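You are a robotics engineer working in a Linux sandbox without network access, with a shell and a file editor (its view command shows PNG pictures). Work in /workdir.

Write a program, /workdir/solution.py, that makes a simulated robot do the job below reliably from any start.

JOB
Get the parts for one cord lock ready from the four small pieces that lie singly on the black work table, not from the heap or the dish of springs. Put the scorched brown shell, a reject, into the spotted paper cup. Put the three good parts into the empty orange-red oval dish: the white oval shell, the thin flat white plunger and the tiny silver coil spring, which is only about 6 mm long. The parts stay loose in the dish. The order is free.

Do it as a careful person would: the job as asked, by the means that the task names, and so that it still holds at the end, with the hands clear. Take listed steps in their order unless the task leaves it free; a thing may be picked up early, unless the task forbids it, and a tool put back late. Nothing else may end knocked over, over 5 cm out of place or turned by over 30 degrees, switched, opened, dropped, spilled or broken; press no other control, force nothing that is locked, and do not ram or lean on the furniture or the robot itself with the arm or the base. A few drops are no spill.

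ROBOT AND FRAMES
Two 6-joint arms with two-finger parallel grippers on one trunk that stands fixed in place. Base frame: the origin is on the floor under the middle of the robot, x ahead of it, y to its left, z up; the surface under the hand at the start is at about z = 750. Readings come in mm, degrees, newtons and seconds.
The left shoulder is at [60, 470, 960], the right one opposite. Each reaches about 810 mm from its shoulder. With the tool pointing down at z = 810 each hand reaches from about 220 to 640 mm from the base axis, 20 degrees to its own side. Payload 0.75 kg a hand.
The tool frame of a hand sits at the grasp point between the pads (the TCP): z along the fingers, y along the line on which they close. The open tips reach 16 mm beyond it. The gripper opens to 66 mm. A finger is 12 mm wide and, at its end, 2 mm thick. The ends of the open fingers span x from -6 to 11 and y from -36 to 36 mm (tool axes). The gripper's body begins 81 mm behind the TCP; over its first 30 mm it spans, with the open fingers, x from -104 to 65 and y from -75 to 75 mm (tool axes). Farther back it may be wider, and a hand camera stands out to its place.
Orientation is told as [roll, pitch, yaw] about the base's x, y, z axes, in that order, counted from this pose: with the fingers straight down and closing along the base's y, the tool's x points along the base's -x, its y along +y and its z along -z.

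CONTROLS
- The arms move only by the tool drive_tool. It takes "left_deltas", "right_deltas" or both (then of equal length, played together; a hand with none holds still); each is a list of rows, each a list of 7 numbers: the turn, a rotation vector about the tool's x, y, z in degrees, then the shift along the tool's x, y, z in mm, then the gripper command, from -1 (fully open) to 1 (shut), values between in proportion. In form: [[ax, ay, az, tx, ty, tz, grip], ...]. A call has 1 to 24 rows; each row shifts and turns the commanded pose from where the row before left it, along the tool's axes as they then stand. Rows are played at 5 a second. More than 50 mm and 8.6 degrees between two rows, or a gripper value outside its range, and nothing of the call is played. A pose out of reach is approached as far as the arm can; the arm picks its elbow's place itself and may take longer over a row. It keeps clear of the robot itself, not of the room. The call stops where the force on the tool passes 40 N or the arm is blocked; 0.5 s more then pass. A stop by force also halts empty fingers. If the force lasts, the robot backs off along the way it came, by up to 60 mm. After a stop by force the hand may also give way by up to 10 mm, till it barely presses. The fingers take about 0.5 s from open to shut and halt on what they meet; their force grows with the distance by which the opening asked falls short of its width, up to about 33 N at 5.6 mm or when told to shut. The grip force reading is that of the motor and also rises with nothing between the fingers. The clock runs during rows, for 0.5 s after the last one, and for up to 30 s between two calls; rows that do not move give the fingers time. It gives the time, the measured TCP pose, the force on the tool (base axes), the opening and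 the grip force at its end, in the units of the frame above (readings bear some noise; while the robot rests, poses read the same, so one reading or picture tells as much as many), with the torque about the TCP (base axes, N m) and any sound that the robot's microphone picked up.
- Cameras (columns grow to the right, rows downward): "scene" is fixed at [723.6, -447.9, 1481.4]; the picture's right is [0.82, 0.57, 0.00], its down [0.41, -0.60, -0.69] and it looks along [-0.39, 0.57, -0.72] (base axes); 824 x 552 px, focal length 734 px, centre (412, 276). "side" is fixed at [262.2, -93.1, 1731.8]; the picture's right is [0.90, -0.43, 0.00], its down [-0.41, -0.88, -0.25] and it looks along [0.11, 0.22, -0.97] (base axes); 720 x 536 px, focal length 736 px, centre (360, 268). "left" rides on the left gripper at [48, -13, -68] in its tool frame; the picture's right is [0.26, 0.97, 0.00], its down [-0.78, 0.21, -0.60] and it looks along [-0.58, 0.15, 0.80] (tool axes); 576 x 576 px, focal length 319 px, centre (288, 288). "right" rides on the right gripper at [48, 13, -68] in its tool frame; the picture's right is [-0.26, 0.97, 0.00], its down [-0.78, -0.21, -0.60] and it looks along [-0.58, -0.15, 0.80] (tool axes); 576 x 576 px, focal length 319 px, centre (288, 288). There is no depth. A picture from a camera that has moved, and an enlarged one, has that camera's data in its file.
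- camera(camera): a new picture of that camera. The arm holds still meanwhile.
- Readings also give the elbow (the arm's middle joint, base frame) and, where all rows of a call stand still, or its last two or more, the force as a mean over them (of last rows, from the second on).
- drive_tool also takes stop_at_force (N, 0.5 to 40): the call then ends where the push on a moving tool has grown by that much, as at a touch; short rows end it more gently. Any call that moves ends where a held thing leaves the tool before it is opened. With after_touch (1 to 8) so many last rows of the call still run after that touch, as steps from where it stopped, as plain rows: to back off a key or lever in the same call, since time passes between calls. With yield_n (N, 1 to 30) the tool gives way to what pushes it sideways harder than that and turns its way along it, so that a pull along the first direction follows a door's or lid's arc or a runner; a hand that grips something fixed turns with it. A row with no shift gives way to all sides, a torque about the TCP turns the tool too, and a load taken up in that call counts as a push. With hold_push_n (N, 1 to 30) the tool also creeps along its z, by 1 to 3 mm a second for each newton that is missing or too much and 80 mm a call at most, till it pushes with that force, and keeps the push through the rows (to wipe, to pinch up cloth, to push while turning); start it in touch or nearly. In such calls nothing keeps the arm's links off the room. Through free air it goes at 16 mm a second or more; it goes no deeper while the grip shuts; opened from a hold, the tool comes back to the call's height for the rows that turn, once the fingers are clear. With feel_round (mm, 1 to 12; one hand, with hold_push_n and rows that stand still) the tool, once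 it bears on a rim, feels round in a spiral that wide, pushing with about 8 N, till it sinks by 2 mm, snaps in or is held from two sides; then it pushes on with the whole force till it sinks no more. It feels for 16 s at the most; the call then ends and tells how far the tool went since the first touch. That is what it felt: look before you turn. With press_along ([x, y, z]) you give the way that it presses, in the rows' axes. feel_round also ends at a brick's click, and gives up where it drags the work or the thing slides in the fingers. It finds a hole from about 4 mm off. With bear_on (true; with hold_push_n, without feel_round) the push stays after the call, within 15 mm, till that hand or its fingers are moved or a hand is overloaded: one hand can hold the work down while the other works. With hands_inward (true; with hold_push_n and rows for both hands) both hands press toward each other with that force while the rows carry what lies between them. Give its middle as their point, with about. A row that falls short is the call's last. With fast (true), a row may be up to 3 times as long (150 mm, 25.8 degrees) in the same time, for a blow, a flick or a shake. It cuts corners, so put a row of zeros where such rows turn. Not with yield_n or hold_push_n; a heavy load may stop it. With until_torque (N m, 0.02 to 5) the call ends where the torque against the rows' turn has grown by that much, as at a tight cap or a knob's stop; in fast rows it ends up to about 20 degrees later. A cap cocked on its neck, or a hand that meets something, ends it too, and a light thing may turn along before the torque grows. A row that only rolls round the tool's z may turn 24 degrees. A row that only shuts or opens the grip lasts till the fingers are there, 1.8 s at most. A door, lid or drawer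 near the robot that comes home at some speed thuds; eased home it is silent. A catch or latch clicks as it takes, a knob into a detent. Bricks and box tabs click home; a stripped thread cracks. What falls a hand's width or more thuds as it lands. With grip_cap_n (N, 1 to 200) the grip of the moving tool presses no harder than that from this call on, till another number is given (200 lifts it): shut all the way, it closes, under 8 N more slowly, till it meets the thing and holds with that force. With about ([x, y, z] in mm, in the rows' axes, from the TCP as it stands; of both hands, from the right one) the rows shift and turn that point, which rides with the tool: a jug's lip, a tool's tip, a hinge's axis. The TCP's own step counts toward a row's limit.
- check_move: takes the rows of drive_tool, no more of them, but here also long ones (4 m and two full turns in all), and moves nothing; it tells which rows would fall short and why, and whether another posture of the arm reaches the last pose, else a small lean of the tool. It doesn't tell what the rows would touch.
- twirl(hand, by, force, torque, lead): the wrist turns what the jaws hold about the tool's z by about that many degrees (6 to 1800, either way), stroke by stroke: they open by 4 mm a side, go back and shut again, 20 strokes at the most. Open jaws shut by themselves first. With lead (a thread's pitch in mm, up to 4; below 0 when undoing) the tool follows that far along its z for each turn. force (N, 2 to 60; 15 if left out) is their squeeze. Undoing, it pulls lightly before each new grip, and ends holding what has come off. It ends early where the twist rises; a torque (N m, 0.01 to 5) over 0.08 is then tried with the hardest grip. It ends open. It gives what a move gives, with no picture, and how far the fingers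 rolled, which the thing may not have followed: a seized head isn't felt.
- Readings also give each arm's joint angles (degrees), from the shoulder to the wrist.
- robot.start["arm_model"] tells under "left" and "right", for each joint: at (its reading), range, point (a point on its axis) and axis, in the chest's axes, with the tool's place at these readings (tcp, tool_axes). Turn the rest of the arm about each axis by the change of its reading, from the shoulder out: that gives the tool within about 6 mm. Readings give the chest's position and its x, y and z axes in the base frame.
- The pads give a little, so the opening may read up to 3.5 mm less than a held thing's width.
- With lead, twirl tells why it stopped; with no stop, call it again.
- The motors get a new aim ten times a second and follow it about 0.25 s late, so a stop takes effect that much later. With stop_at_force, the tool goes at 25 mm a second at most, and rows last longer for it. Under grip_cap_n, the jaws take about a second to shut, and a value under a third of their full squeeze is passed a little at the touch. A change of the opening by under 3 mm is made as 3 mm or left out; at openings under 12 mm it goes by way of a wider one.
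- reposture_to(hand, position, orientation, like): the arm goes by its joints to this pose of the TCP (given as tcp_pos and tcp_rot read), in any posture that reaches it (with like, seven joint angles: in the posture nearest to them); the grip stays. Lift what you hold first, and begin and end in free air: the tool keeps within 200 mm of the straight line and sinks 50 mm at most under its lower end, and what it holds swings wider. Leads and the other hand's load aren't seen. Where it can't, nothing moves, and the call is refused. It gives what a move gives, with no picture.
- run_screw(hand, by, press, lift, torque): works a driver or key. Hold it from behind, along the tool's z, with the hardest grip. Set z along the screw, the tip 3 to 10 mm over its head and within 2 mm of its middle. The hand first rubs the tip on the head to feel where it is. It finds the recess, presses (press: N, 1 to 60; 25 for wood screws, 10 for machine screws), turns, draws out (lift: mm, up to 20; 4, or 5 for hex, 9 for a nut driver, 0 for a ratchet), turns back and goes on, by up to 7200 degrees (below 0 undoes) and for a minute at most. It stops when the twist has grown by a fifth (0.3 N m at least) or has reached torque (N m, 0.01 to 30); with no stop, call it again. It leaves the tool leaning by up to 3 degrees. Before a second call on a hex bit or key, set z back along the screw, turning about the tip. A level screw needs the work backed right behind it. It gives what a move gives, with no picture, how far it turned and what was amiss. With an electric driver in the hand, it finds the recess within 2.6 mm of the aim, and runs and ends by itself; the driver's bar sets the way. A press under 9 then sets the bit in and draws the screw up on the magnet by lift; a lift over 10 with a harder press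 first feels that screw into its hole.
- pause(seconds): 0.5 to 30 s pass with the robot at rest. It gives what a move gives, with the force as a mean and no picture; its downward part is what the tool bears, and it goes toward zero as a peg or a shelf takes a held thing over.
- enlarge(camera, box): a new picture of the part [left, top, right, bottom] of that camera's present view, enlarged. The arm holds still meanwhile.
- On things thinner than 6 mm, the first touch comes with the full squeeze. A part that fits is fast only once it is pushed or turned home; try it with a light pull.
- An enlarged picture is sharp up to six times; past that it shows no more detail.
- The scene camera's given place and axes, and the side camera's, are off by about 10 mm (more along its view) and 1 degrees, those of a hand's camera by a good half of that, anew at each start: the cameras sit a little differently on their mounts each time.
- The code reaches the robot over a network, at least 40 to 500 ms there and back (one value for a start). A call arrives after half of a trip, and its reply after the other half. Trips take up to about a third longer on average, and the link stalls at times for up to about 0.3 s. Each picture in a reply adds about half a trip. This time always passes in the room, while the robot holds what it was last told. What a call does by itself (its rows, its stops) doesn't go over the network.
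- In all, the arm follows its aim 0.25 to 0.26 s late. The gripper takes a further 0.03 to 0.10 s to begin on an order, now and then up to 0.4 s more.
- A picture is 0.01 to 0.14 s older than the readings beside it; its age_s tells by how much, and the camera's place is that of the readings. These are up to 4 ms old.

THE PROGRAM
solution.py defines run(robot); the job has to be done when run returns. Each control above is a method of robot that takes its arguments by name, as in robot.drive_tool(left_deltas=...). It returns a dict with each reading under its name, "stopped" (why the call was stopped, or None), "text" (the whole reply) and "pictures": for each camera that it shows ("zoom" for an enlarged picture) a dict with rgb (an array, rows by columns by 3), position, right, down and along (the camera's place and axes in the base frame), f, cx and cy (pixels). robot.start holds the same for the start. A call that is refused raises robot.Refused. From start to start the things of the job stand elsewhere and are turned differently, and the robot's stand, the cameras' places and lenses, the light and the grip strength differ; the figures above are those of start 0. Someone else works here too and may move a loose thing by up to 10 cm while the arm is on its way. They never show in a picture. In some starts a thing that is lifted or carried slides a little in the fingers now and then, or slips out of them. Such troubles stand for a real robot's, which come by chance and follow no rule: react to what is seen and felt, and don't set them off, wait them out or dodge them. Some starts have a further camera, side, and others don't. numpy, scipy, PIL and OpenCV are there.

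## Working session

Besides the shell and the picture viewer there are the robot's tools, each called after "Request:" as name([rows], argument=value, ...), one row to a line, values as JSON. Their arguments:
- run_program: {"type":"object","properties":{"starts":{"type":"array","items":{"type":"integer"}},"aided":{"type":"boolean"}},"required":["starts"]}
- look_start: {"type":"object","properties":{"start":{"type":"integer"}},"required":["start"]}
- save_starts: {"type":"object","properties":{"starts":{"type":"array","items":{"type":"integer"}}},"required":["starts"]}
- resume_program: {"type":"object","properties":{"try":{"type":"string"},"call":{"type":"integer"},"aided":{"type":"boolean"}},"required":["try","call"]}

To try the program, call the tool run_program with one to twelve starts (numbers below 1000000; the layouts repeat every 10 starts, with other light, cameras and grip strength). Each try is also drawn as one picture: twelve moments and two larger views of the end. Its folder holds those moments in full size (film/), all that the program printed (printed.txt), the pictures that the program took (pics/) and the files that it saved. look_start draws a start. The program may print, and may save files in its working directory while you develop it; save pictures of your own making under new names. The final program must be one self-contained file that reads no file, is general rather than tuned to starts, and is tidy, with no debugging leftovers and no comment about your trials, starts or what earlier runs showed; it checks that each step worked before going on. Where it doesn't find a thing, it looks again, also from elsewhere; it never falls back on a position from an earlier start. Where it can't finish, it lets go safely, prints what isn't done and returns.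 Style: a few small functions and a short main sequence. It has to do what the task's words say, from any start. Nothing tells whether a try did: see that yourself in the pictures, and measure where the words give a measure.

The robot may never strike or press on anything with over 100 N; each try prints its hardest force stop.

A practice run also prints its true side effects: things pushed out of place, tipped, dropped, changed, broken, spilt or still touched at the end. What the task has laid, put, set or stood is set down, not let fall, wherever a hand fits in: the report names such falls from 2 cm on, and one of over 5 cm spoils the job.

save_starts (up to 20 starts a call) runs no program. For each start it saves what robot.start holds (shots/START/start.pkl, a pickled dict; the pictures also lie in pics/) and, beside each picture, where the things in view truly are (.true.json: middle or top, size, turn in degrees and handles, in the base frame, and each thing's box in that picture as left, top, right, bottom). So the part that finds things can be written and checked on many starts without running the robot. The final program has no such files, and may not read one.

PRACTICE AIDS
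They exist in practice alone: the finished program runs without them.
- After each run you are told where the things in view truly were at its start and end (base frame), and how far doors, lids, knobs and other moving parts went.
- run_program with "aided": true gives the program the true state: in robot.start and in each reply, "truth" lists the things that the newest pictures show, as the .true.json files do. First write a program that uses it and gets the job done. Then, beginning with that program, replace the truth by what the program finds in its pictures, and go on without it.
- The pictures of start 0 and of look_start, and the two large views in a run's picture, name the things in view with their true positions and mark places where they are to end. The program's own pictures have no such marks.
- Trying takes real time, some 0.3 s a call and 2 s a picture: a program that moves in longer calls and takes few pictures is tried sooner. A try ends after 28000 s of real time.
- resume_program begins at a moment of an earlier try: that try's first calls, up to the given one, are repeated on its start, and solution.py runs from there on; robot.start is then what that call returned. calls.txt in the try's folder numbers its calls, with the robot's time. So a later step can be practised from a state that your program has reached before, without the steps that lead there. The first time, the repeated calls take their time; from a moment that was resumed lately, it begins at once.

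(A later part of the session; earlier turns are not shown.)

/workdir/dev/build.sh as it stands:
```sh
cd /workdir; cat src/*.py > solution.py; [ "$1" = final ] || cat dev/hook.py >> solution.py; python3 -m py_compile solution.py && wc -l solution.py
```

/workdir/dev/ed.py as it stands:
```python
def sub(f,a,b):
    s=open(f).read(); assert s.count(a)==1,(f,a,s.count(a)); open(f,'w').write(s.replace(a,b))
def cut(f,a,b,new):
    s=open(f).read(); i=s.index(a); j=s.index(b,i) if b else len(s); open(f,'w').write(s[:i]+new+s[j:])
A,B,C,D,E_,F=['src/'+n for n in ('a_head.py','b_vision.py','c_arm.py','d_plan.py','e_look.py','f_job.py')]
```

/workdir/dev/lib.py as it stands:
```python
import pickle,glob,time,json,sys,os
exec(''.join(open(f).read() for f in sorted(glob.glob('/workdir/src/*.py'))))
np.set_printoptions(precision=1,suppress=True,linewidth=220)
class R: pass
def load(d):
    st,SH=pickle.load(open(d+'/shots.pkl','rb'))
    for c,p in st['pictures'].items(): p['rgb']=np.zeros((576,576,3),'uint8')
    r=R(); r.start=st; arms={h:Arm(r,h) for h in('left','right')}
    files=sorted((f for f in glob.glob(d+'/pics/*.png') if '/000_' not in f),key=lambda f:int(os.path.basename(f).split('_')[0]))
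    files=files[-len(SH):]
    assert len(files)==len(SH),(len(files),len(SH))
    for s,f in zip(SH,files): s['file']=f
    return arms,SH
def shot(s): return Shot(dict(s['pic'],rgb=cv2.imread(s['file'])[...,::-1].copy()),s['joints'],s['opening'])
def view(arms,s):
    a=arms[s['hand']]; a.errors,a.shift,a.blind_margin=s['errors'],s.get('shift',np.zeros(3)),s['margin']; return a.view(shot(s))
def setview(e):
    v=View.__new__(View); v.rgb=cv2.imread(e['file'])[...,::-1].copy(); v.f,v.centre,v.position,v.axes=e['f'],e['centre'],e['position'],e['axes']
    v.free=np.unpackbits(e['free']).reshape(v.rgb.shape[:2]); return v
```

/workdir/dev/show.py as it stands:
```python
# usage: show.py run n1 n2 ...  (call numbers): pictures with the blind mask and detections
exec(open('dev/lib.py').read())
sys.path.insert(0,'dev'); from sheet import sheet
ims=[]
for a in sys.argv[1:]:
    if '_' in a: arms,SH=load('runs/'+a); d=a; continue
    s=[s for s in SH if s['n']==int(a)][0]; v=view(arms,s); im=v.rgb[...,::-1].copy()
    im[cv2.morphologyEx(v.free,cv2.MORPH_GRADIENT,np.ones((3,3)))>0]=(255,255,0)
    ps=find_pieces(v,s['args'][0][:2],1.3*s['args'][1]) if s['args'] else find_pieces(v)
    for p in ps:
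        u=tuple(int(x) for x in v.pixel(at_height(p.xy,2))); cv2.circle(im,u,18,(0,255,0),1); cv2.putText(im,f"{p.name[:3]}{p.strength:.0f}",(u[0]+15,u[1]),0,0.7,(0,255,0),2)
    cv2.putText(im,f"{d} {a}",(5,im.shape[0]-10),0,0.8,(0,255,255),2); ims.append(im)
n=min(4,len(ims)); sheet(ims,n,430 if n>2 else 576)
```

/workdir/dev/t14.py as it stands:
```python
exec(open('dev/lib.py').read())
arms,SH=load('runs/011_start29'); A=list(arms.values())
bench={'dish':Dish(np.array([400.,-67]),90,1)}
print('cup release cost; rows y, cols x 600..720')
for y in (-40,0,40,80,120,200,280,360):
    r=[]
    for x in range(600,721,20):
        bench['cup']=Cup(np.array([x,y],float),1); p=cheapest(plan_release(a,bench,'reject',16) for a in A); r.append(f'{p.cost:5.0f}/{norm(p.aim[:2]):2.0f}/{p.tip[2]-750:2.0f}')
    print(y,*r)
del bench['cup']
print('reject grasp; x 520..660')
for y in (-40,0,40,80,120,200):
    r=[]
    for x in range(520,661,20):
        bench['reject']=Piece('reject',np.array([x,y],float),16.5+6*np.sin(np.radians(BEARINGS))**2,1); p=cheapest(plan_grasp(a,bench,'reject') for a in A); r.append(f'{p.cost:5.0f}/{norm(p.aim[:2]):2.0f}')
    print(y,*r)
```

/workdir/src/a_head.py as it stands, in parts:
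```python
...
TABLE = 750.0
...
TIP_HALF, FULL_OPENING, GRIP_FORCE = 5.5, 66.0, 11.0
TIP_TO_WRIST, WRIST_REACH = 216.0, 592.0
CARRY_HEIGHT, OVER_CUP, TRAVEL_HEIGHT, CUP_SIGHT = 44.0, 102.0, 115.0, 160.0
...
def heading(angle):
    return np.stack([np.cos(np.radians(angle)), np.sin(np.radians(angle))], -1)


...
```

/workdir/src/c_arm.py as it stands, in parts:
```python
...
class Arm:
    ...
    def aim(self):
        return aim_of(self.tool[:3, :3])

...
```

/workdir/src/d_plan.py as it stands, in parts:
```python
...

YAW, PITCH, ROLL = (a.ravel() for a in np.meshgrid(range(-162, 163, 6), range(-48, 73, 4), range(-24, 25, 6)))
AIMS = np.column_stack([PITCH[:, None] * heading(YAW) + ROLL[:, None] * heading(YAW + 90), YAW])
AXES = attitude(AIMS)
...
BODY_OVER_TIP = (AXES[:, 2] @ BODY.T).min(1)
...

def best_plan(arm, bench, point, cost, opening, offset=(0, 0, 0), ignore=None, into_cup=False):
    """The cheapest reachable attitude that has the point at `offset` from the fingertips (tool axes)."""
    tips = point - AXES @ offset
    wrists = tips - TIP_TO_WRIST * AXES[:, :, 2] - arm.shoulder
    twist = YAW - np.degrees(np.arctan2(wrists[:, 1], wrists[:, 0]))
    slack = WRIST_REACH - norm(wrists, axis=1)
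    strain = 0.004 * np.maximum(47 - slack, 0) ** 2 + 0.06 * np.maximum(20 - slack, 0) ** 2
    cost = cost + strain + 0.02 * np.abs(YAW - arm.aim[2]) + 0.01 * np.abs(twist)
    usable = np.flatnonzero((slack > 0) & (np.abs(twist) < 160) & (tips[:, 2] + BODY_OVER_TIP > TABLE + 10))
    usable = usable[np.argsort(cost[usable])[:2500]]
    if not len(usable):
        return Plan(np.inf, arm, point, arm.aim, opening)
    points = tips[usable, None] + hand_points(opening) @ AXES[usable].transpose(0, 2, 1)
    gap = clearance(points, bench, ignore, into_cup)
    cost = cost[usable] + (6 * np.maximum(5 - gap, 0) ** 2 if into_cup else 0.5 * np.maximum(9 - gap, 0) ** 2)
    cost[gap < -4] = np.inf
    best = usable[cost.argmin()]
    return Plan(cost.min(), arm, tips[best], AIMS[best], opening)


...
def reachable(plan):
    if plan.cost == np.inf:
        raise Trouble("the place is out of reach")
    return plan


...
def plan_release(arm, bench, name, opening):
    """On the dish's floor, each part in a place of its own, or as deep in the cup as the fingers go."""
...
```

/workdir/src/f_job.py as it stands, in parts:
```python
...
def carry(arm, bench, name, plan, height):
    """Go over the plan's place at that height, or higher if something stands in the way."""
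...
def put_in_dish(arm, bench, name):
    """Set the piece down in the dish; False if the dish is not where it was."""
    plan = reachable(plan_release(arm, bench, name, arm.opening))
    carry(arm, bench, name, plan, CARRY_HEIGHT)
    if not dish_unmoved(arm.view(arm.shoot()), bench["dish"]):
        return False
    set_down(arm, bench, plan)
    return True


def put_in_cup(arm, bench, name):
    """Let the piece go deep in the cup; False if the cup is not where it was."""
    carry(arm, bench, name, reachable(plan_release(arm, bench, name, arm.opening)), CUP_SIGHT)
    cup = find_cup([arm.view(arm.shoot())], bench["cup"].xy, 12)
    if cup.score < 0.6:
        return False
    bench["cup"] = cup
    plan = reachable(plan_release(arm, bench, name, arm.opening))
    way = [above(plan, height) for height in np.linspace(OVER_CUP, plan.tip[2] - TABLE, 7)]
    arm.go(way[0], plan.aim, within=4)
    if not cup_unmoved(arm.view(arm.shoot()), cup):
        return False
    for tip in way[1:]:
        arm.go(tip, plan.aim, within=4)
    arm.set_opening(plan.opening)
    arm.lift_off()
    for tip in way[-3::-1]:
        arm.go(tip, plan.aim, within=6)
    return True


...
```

```bash
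cd /workdir && grep -v 'lift\|shot\|errors\|step' runs/016_start59/log.txt | awk '$1>=38' | cut -c1-165 | head -75 | tail -62
```

```text
43 426s close_look left shell -> shell[422.9 -37. ] w16.8@33/23.0 s1.0 err[-1.1 -9. ] cpu0.1
43 426s in_place shell -> True cpu0.3
43 426s settle shell -> True cpu0.3
44 428s     open l 66.0 -> 65.8 0.0 h153.8
46 428s spot left dish -> dish[425. -76.] 92 s0.93 err[-5. -6.] cpu0.2
46 428s look_into dish ->  cpu0.2
47 428s close_look left plunger -> plunger[ 427.1 -118.4] w15.5@90/21.0 s1.0 err[ -0.9 -10.4] cpu0.1
47 428s in_place plunger -> True cpu0.3
47 428s settle plunger -> True cpu0.3
48 430s     open l 66.0 -> 65.8 0.1 h154.5
50 431s spot left dish -> dish[425. -76.] 92 s0.90 err[-5. -6.] cpu0.2
50 431s look_into dish ->  cpu0.2
51 431s close_look left spring -> spring[429.4 -86.5] w2.5@99/10.3 s29.3 err[ 0.4 -9.5] cpu0.0
51 431s in_place spring -> True cpu0.3
51 431s settle spring -> True cpu0.3
52 432s     open l 66.0 -> 65.8 0.0 h154.8
54 437s find_cup -> cup[689.2  -0.7]  s0.91 err[-5.8 -9.7] cpu0.6
54 437s spot left cup -> cup[689.2  -0.7]  s0.91 err[-5.8 -9.7] cpu0.6
54 437s look_into cup ->  cpu0.6
54 437s brown_in_cup cup[689.2  -0.7]  s0.91 err[-5.8 -9.7] -> False cpu0.0
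54 437s in_place reject -> False cpu0.6
54 437s plan_grasp right reject -> plan right c20.4 tip[505.1  55.2 750. ] aim[23.8 21.4 42. ] o35.1 cpu0.1
54 437s plan_release right reject 19.515521815777294 -> plan right c62.7 tip[679.5  -7.8 838. ] aim[58.2 42.3 36. ] o24.5 cpu0.1
54 437s plan_grasp left reject -> plan left c5.8 tip[505.1  55.2 750. ] aim[ 12.9  -9.4 -36. ] o35.1 cpu0.3
54 437s plan_release left reject 19.515521815777294 -> plan left c65.2 tip[679.5   6.3 838. ] aim[ 58.2 -42.3 -36. ] o24.5 cpu0.1
55 441s     open l 35.1 -> 34.8 0.1 h139.9
58 448s find_cup 120 0.33 -> cup[629.4 -97.7]  s0.65 err[ -65.6 -106.7] cpu0.1
59 448s close_look left reject -> reject[507.7  51.1] w17.0@54/23.2 s1.0 err[ -3.3 -10.9] cpu0.1
59 448s plan_grasp left reject -> plan left c3.0 tip[507.7  51.1 750. ] aim[ 12.9  -9.4 -36. ] o32.5 cpu0.3
60 450s     open l 32.5 -> 31.9 0.0 h95.2
64 453s close_look left reject -> reject[510.6  49.1] w17.3@54/23.7 s1.0 err[ -0.4 -12.9] cpu0.1
75 462s reach_for reject -> plan left c3.0 tip[507.7  51.1 750. ] aim[ 12.9  -9.4 -36. ] o32.5 cpu1.4
76 464s     open l 0.0 -> 16.3 8.4 h5.7
84 471s take left reject -> None cpu0.0
84 471s plan_release left reject 16.1 -> plan left c62.1 tip[679.5   6.3 838. ] aim[ 58.2 -42.3 -36. ] o21.1 cpu0.1
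86 475s TRUTH reject [512.  61. 856.] -> [496. 141. 916.]
87 475s find_cup 12 -> cup[678.3   8.3]  s0.46 err[-16.7  -0.7] cpu0.0
87 475s put_in_cup left reject -> False cpu0.1
88 476s TRUTH reject [496. 141. 916.] -> [536. 117. 924.]
94 480s find_cup -> cup[685.7  -5.1]  s0.60 err[ -9.3 -14.1] cpu0.5
94 480s spot left cup -> None cpu0.5
95 487s TRUTH reject [538. 115. 923.] -> [623. 104. 913.]
96 487s find_cup -> cup[687.6  -1.9]  s0.88 err[ -7.4 -10.9] cpu0.5
96 487s spot left cup -> cup[687.6  -1.9]  s0.88 err[ -7.4 -10.9] cpu0.5
96 487s search cup -> None cpu1.0
96 487s plan_release left reject 15.8 -> plan left c64.4 tip[677.9   5.1 838. ] aim[ 58.2 -42.3 -36. ] o20.8 cpu0.1
97 493s TRUTH reject [623. 104. 913.] -> [494. 148. 878.]
98 493s find_cup 12 -> cup[672.6   1.5]  s0.26 err[-22.4  -7.5] cpu0.0
98 493s put_in_cup left reject -> False cpu0.1
100 495s TRUTH reject [503. 143. 876.] -> [516. 135. 883.]
101 497s TRUTH reject [516. 135. 883.] -> [578.  81. 915.]
103 498s find_cup -> cup[725.5 -19.5]  s0.53 err[ 30.5 -28.5] cpu0.5
103 498s spot left cup -> None cpu0.5
110 505s find_cup -> cup[743.   96.4]  s0.70 err[48.  87.4] cpu0.5
110 505s spot left cup -> None cpu0.5
117 512s find_cup -> cup[727.2 -22. ]  s0.54 err[ 32.2 -31. ] cpu0.5
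117 512s spot left cup -> None cpu0.5
118 515s TRUTH reject [583.  97. 884.] -> [315. 147. 924.]
124 519s find_cup -> cup[448.9 -26.7]  s0.60 err[-246.1  -35.7] cpu0.5
124 519s spot left cup -> None cpu0.5
125 522s TRUTH reject [292. 151. 929.] -> [329. 109. 939.]
126 523s TRUTH reject [329. 109. 939.] -> [351.  88. 932.]
```

```bash
cd /workdir && grep -v 'lift\|errors\|TRUTH' runs/016_start59/log.txt | awk '/does not show/{n++} n==1' | grep -v 'spot\|shot' | cut -c1-150 | head -24; python3 dev/show.py 016_start59 54 87 96 $(grep -v 'lift\|errors\|TRUTH' runs/016_start59/log.txt | awk '/does not show/{n++} n==1 && /shot/{print $1; exit}')
```

```text
394 830s look_into cup TROUBLE the cup does not show from above
```

View /workdir/pics/v.png

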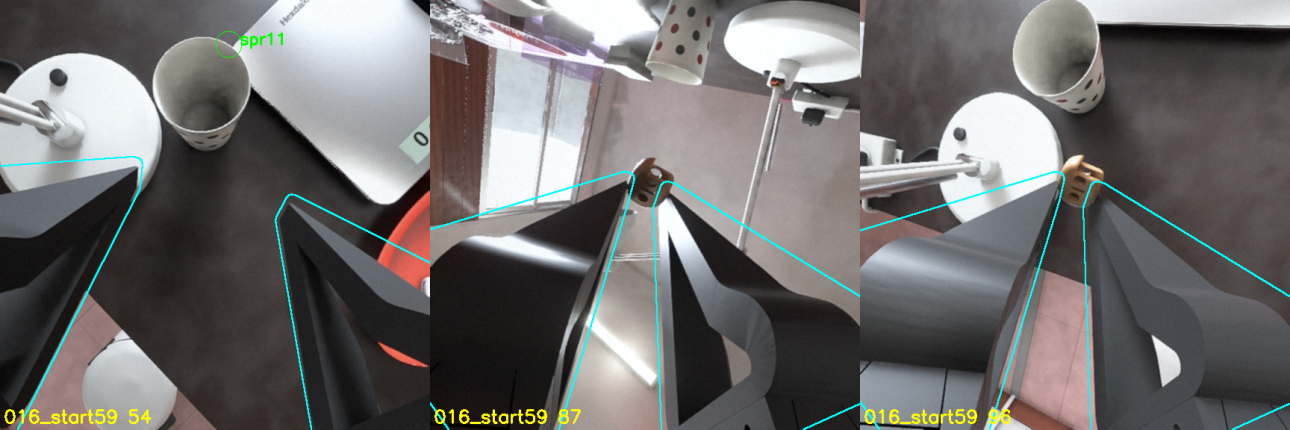

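```bash
cd /workdir && awk '$1>=370 && $1<=394' runs/016_start59/log.txt | grep 'find_cup\|step\|search' | cut -c1-130 | head -12;  python3 dev/show.py 016_start59 $(awk '$1>=370 && $1<=394 && /shot/{print $1}' runs/016_start59/log.txt | head -3)
```

```text
370 804s     step l to [473.5 118.6 948.1] [  7.6  -2.5 -18. ] err [7.6 5.4 4.3] [2.5 1.8 3.3] h200.3 f [ 2.7 -1.9  6. ] w65.8
371 804s find_cup -> cup[ 560.5 -115.9]  s0.70 err[-134.5 -124.9] cpu0.4
372 806s     step l to [416.3  26.3 916.3] [  8.   -8.9 -48. ] err [37.2 56.1 21.6] [ 2.7  6.5 19.6] h185.1 f [ 3.3 -2.6  6.7] w65
373 807s     step l to [416.3  26.3 916.3] [  8.   -8.9 -48. ] err [21.9 35.3 12.1] [ 3.   5.2 12. ] h175.2 f [ 2.1 -0.8  5.6] w65
374 808s     step l to [416.3  26.3 916.3] [  8.   -8.9 -48. ] err [10.  17.4  4.7] [3.2 4.4 6.5] h167.5 f [-2.3  3.1  3.9] w65.8
375 809s     step l to [416.3  26.3 916.3] [  8.   -8.9 -48. ] err [7.  9.4 3. ] [3.7 3.5 3.2] h165.5 f [ 1.3 -1.2  5.5] w65.8
376 809s find_cup -> cup[727.1 -27.3]  s0.50 err[ 32.1 -36.3] cpu0.5
377 810s     step l to [383.4  40.6 909.6] [  -1.2   -3.8 -108. ] err [39.4 -5.6  9.2] [12.9 -1.7 63.1] h165.0 f [ 1.3 -1.5  5.2] 
378 811s     step l to [383.4  40.6 909.6] [  -1.2   -3.8 -108. ] err [38.1 -6.5  8.4] [12.9 -1.7 62.9] h164.2 f [ 2.9 -3.9  4.9] 
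379 812s     step l to [383.4  40.6 909.6] [  -1.2   -3.8 -108. ] err [36.7 -6.5  6.2] [12.8 -1.5 62.7] h162.0 f [ 1.4 -1.   3.7] 
380 813s     step l to [383.4  40.6 909.6] [  -1.2   -3.8 -108. ] err [35.3 -7.6  6.3] [12.8 -1.6 62.5] h162.1 f [ 3.1 -3.   4.5] 
381 813s     step l to [383.4  40.6 909.6] [  -1.2   -3.8 -108. ] err [33.4 -8.9  5.6] [12.7 -1.5 62.3] h161.4 f [ 4.1 -3.1  4.3] 
```

View /workdir/pics/v.png

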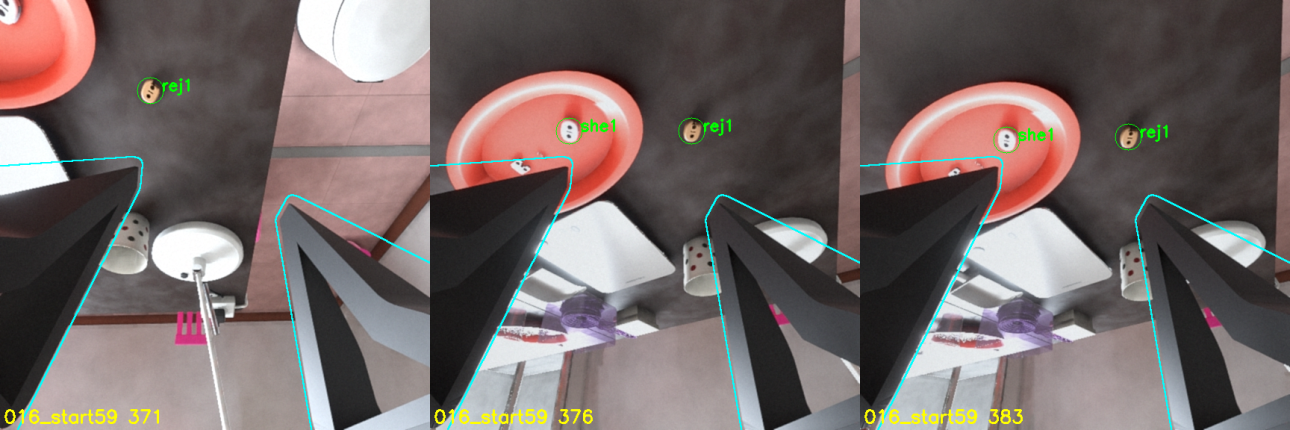

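```bash
cd /workdir && python3 - <<'E'
exec(open('dev/lib.py').read())
arms,SH=load('runs/016_start59')
print(arms['left'].model['range'].tolist())
for s in SH:
    if s['hand']=='left' and 50<s['n']<125 or s['n'] in(376,383): print(s['n'],s['joints'])
mn=[]
for d in sorted(glob.glob('runs/01[0-4]*')):
    arms,SH=load(d); J=np.array([s['joints'] for s in SH]); mn.append((J[:,5].min(),np.abs(J[:,4]).max(),np.abs(J[:,6]).max(),d[5:]))
print(sorted(mn)[:8]); print(max(m[1] for m in mn),max(m[2] for m in mn))
E
```

```text
[[-175.0, 175.0], [-104.0, 70.0], [0.0, 0.0], [2.0, 178.0], [-175.0, 175.0], [-105.0, 126.0], [-175.0, 175.0]]
51 [57.1 37.9  0.  61.3 -4.2 61.  50.3]
54 [ 33.1  48.    0.   53.3  11.5  40.9 145.2]
58 [42.5 39.3  0.  70.7 -1.7 55.1  6.1]
59 [42.5 39.3  0.  70.7 -1.7 55.1  6.1]
64 [42.4 48.5  0.  64.4 -0.9 50.7  5.2]
87 [ 34.8  20.3   0.  120.9  -6.5 -34.2   5.1]
94 [ 36.4  23.2   0.  100.4  20.6  -1.1 -18.6]
96 [ 27.4  45.3   0.   54.   19.6  48.8 100. ]
98 [  34.6   23.9    0.   121.1  175.1   36.4 -175. ]
103 [  38.6   43.2    0.    57.   174.2  -46.4 -170.4]
110 [  36.6   43.5    0.    58.6  175.3  -44.9 -118.8]
117 [  35.9   43.4    0.    59.1  175.5  -44.3 -156.5]
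124 [  54.7   13.1    0.    95.4  175.4  -71.9 -126.4]
376 [  50.7   35.4    0.    63.1  175.4  -71.8 -175.1]
383 [  51.5   35.5    0.    63.9  175.4  -71.4 -175.2]
[(np.float64(5.7), np.float64(82.8), np.float64(152.5), '013_start49'), (np.float64(18.7), np.float64(52.6), np.float64(154.4), '012_start10'), (np.float64(26.8), np.float64(67.4), np.float64(113.3), '012_start31'), (np.float64(28.5), np.float64(10.7), np.float64(152.1), '014_start79'), (np.float64(28.9), np.float64(7.6), np.float64(152.1), '012_start29'), (np.float64(32.3), np.float64(34.6), np.float64(153.4), '012_start37'), (np.float64(35.9), np.float64(14.6), np.float64(152.4), '010_start19'), (np.float64(36.5), np.float64(25.3), np.float64(150.6), '014_start59')]
82.8 154.4
```

```bash
cd /workdir && python3 - <<'E'
exec(open('dev/ed.py').read())
cut(D,'def best_plan','    if not len(usable)','''def strain(arm, tips):
    """The cost to the arm of each attitude; infinite where it falls short, or its wrist would be straight or wound up."""
    wrists = tips - TIP_TO_WRIST * AXES[:, :, 2] - arm.shoulder
    span, bearing = norm(wrists, axis=1), np.degrees(np.arctan2(wrists[:, 1], wrists[:, 0]))
    forearm_slope = np.arccos(np.minimum(span / ARM_LENGTH, 1)) - np.arcsin(wrists[:, 2] / span)
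    finger_slope = np.arctan2(-AXES[:, 2, 2], (AXES[:, :2, 2] * heading(bearing)).sum(1))
    slack, twist = ARM_LENGTH - span, np.abs(YAW - bearing)
    cost = 0.004 * np.maximum(65 - slack, 0) ** 2 + 0.06 * np.maximum(38 - slack, 0) ** 2 + 0.01 * twist
    possible = (slack > 16) & (twist < 160) & (np.degrees(finger_slope - forearm_slope) > 15)
    return np.where(possible, cost + 0.02 * np.abs(YAW - arm.aim[2]), np.inf)


def best_plan(arm, bench, point, cost, opening, offset=(0, 0, 0), ignore=None, into_cup=False):
    """The cheapest possible attitude that has the point at `offset` from the fingertips (tool axes)."""
    tips = point - AXES @ offset
    cost = cost + strain(arm, tips)
    usable = np.flatnonzero((cost < np.inf) & (tips[:, 2] + BODY_OVER_TIP > TABLE + 10))
    usable = usable[np.argsort(cost[usable])[:2500]]
''')
sub(D,"range(-48, 73, 4)","range(-48, 61, 4)")
sub(A,"TIP_TO_WRIST, WRIST_REACH = 216.0, 592.0","TIP_TO_WRIST, ARM_LENGTH = 216.0, 610.0")
sub(F,'''    carry(arm, bench, name, reachable(plan_release(arm, bench, name, arm.opening)), CUP_SIGHT)
''','''    plan = reachable(plan_release(arm, bench, name, arm.opening))
    mild = 40 / max(norm(plan.aim[:2]), 40)  # leaning more, the camera would see the cup edge-on
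    carry(arm, bench, name, plan._replace(aim=plan.aim * [mild, mild, 1]), CUP_SIGHT)
''')
E
sh dev/build.sh; python3 dev/t14.py; python3 dev/t23.py | grep -v '^     ' | cut -c1-100
```

```text
992 solution.py
cup release cost; rows y, cols x 600..720
-40    41/40/66    44/40/66    49/48/71    54/52/76    60/56/76    69/56/95    95/60/94
0    47/44/69    51/48/71    56/52/76    63/56/84    75/57/95    97/60/94   inf/ 1/85
40    41/40/66    44/40/66    49/48/71    54/52/76    60/56/76    69/56/95    96/60/94
80    33/32/57    38/32/57    42/40/66    46/44/69    53/52/76    59/53/80    68/57/94
120    27/24/53    32/32/57    36/32/57    42/40/66    48/48/71    53/52/76    63/57/91
200    22/12/49    25/16/49    28/24/53    32/32/57    41/40/66    47/48/71    60/56/91
280    17/ 4/46    20/12/49    25/20/53    31/32/57    40/40/66    46/44/71    61/48/96
360    16/ 4/46    20/12/49    25/ 7/49    31/32/57    40/40/66    49/44/73    63/50/96
reject grasp; x 520..660
-40     9/20    11/24    13/28    16/32    21/36    26/44    33/44    45/48
0    12/28    15/32    19/36    23/40    29/48    36/48    59/48   inf/ 1
40     8/20    11/24    13/28    17/32    21/36    26/44    33/44    46/48
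80     6/16     7/20    10/20    12/24    16/32    20/36    28/40    34/44
120     4/ 8     5/12     7/16     9/20    12/24    17/28    23/36    30/40
200     2/ 0     2/ 0     3/ 8     5/12     7/16    11/20    19/25    24/32
0 [545.  24.] [595. 110.] [421. -62.] grasp left 17.9 [ 18.7 -20.8 -48. ] w20.2
    turn 3.6 [530.9  38.1 750. ] [27.8 -2.9 -6. ] 0.7s
    again 6.6 [ 14.9 -13.4 -42. ] w17.0
1 [495.  74.] [431. 226.] [333. -80.] grasp left 4.2 [  2.5 -11.7 -78. ] w17.2
2 [495. 124.] [424. 143.] [322. -48.] grasp left 15.9 [  -7.5   -6.6 -102. ] w17.2
3 [495.  74.] [574. 190.] [375. -26.] grasp left 4.6 [  1.7  -7.8 -78. ] w17.2
4 [545. 124.] [607. 266.] [425.  24.] grasp left 5.4 [  2.5 -11.7 -78. ] w17.2
5 [495. 124.] [539. 244.] [359.  30.] grasp left 2.4 [  0.4  -4.  -84. ] w17.0
6 [495.  74.] [519. 173.] [375. -26.] grasp left 7.7 [  1.2  -3.8 -72. ] w17.6
7 [545.  24.] [586. 118.] [425. -76.] grasp left 19.1 [ 20.8 -18.7 -42. ] w20.9
    turn 5.4 [513.2  55.8 750. ] [27.8  2.9  6. ] 0.7s
    again 3.8 [ 11.9 -10.7 -42. ] w16.9
8 [495.  74.] [532. 205.] [338. -11.] grasp left 4.2 [  1.3 -11.9 -84. ] w17.0
9 [545.  24.] [612.  36.] [425. -76.] grasp left 18.7 [ 20.8 -18.7 -42. ] w20.9
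    turn 5.4 [513.2  55.8 750. ] [27.8  2.9  6. ] 0.6s
    again 3.8 [ 11.9 -10.7 -42. ] w16.9
```

```bash
cd /workdir; ls; wc -l src/*.py solution.py; cat dev/hook.py; cat dev/build.sh
```

```text
__pycache__
camrel.py
dev
mont.py
pics
runs
shots
solution.py
src
src_v1
start0
summ.py
   97 src/a_head.py
  244 src/b_vision.py
  144 src/c_arm.py
  120 src/d_plan.py
  178 src/e_look.py
  141 src/f_job.py
  992 solution.py
 1916 total


# ---- dev hook
import pickle as _pk, time as _tm, traceback as _tb
np.set_printoptions(precision=1, suppress=True, linewidth=220)
_F = open('log.txt', 'w'); _SH = []; _S = {'n': 0, 't': 0, 'truth': {}}
_NM = {'scorched reject shell': 'reject', 'cord lock shell': 'shell', 'cord lock plunger': 'plunger', 'orange dish': 'dish', 'spotted paper cup': 'cup', 'small spring': 'spring'}
def _log(*a): print(_S['n'], f"{_S['t']:.0f}s", *a, file=_F, flush=True)
def _short(v):
    if isinstance(v, Piece): return f"{v.name}{v.xy} w{v.widths.min():.1f}@{3*v.widths.argmin()}/{v.widths.max():.1f} s{v.strength:.1f} err{v.xy-_S['truth'][v.name][:2] if v.name in _S['truth'] else ''}"
    if isinstance(v, (Dish, Cup)):
        n = type(v).__name__.lower(); return f"{n}{v.xy} {getattr(v,'angle','')} s{v.score:.2f} err{v.xy-_S['truth'][n][:2] if n in _S['truth'] else ''}"
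    if isinstance(v, Plan): return f"plan {v.arm.hand} c{v.cost:.1f} tip{v.tip} aim{v.aim} o{v.opening:.1f}"
    if isinstance(v, Arm): return v.hand
    if isinstance(v, (str, int, float, bool, np.bool_)) or v is None: return str(v)
    return ''
class _Rob:
    def __init__(s, r): s.r = r; s.start = r.start; s.Refused = r.Refused; s.seen(r.start)
    def seen(s, rep):
        _S['t'] = rep.get('time', _S['t']); _S['rep'] = rep
        for t in rep.get('truth') or []:
            if t['name'] in _NM and t['centre'][1] > -330:
                k, c = _NM[t['name']], np.array(t['centre'], float)
                if k in _S['truth'] and apart(c, _S['truth'][k]) > 12: _log('TRUTH', k, _S['truth'][k], '->', c)
                _S['truth'][k] = c
    def __getattr__(s, k):
        def f(**kw):
            rep = getattr(s.r, k)(**kw); _S['n'] += 1; s.seen(rep)
            if rep.get('stopped'): _log('STOPPED', rep['stopped'][:200])
            return rep
        return f
def _wrap(name):
    f = globals()[name]
    def g(*a, **k):
        t0 = _tm.process_time()
        try: r = f(*a, **k)
        except Trouble as e: _log(name, *filter(None, map(_short, a)), 'TROUBLE', e); raise
        _log(name, *filter(None, map(_short, a)), '->', _short(r), f'cpu{_tm.process_time()-t0:.1f}')
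        if name == 'fit_errors': _log('  errors', a[0].errors)
        if name == 'take_stock':
            for v in r.values(): _log('  ', _short(v))
        return r
    globals()[name] = g
for _n in ('fit_errors', 'calibrate', 'sight_fingertips', 'close_look', 'spot', 'search', 'plan_grasp', 'plan_release', 'plan_turn', 'take_stock', 'reach_for', 'take', 'put_in_cup', 'put_in_dish', 'settle', 'in_place', 'brown_in_cup', 'dish_unmoved', 'cup_unmoved', 'look_into', 'find_cup'):
    if _n in globals(): _wrap(_n)
_step, _shoot, _open = Arm.step, Arm.shoot, Arm.set_opening
def _step2(s, tip, aim):
    _step(s, tip, aim); _log('    step', s.hand[0], 'to', tip, aim, 'err', s.tip - tip, s.aim - aim, f'h{s.height:.1f}', 'f', np.array(_S['rep'][s.hand + '_force']), f'w{s.opening}')
def _shoot2(s, *a):
    sh = _shoot(s, *a); _log('    shot', s.hand[0], len(_SH), *a)
    _SH.append(dict(n=_S['n'], hand=s.hand, pic={k: v for k, v in sh.picture.items() if k != 'rgb'}, joints=sh.joints, opening=sh.opening, truth=dict(_S['truth']), args=a, errors=s.errors.copy(), shift=s.shift.copy(), margin=s.blind_margin)); return sh
def _open2(s, o):
    _open(s, o); _log('    open', s.hand[0], f'{o:.1f}', '->', s.opening, _S['rep'][s.hand + '_finger_force'], f'h{s.height:.1f}')
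    if o == 0 and globals().get('_PEEK'): s.shoot(s.tip, 16)
Arm.step, Arm.shoot, Arm.set_opening = _step2, _shoot2, _open2
_lift = Arm.raise_shoulder
def _lift2(s, e):
    t = s.tip; n = _S['n']; _lift(s, e); _log('    lift', s.tip - t, _S['n'] - n, f'push{s.push:.1f}')
Arm.raise_shoulder = _lift2
_run = run; _PEEK = False
def run(robot):
    for h in ('left', 'right'):
        if h not in robot.start['pictures']: robot.start['pictures'][h] = robot.camera(camera=h)['pictures'][h]
    try: _run(_Rob(robot))
    except Exception: _log(_tb.format_exc()); print(_tb.format_exc()[-600:])
    st = {k: v for k, v in robot.start.items() if k != 'pictures'}
    st['pictures'] = {c: {k: v for k, v in p.items() if k != 'rgb'} for c, p in robot.start['pictures'].items()}
    _pk.dump((st, _SH), open('shots.pkl', 'wb'))
cd /workdir; cat src/*.py > solution.py; [ "$1" = final ] || cat dev/hook.py >> solution.py; python3 -m py_compile solution.py && wc -l solution.py
```

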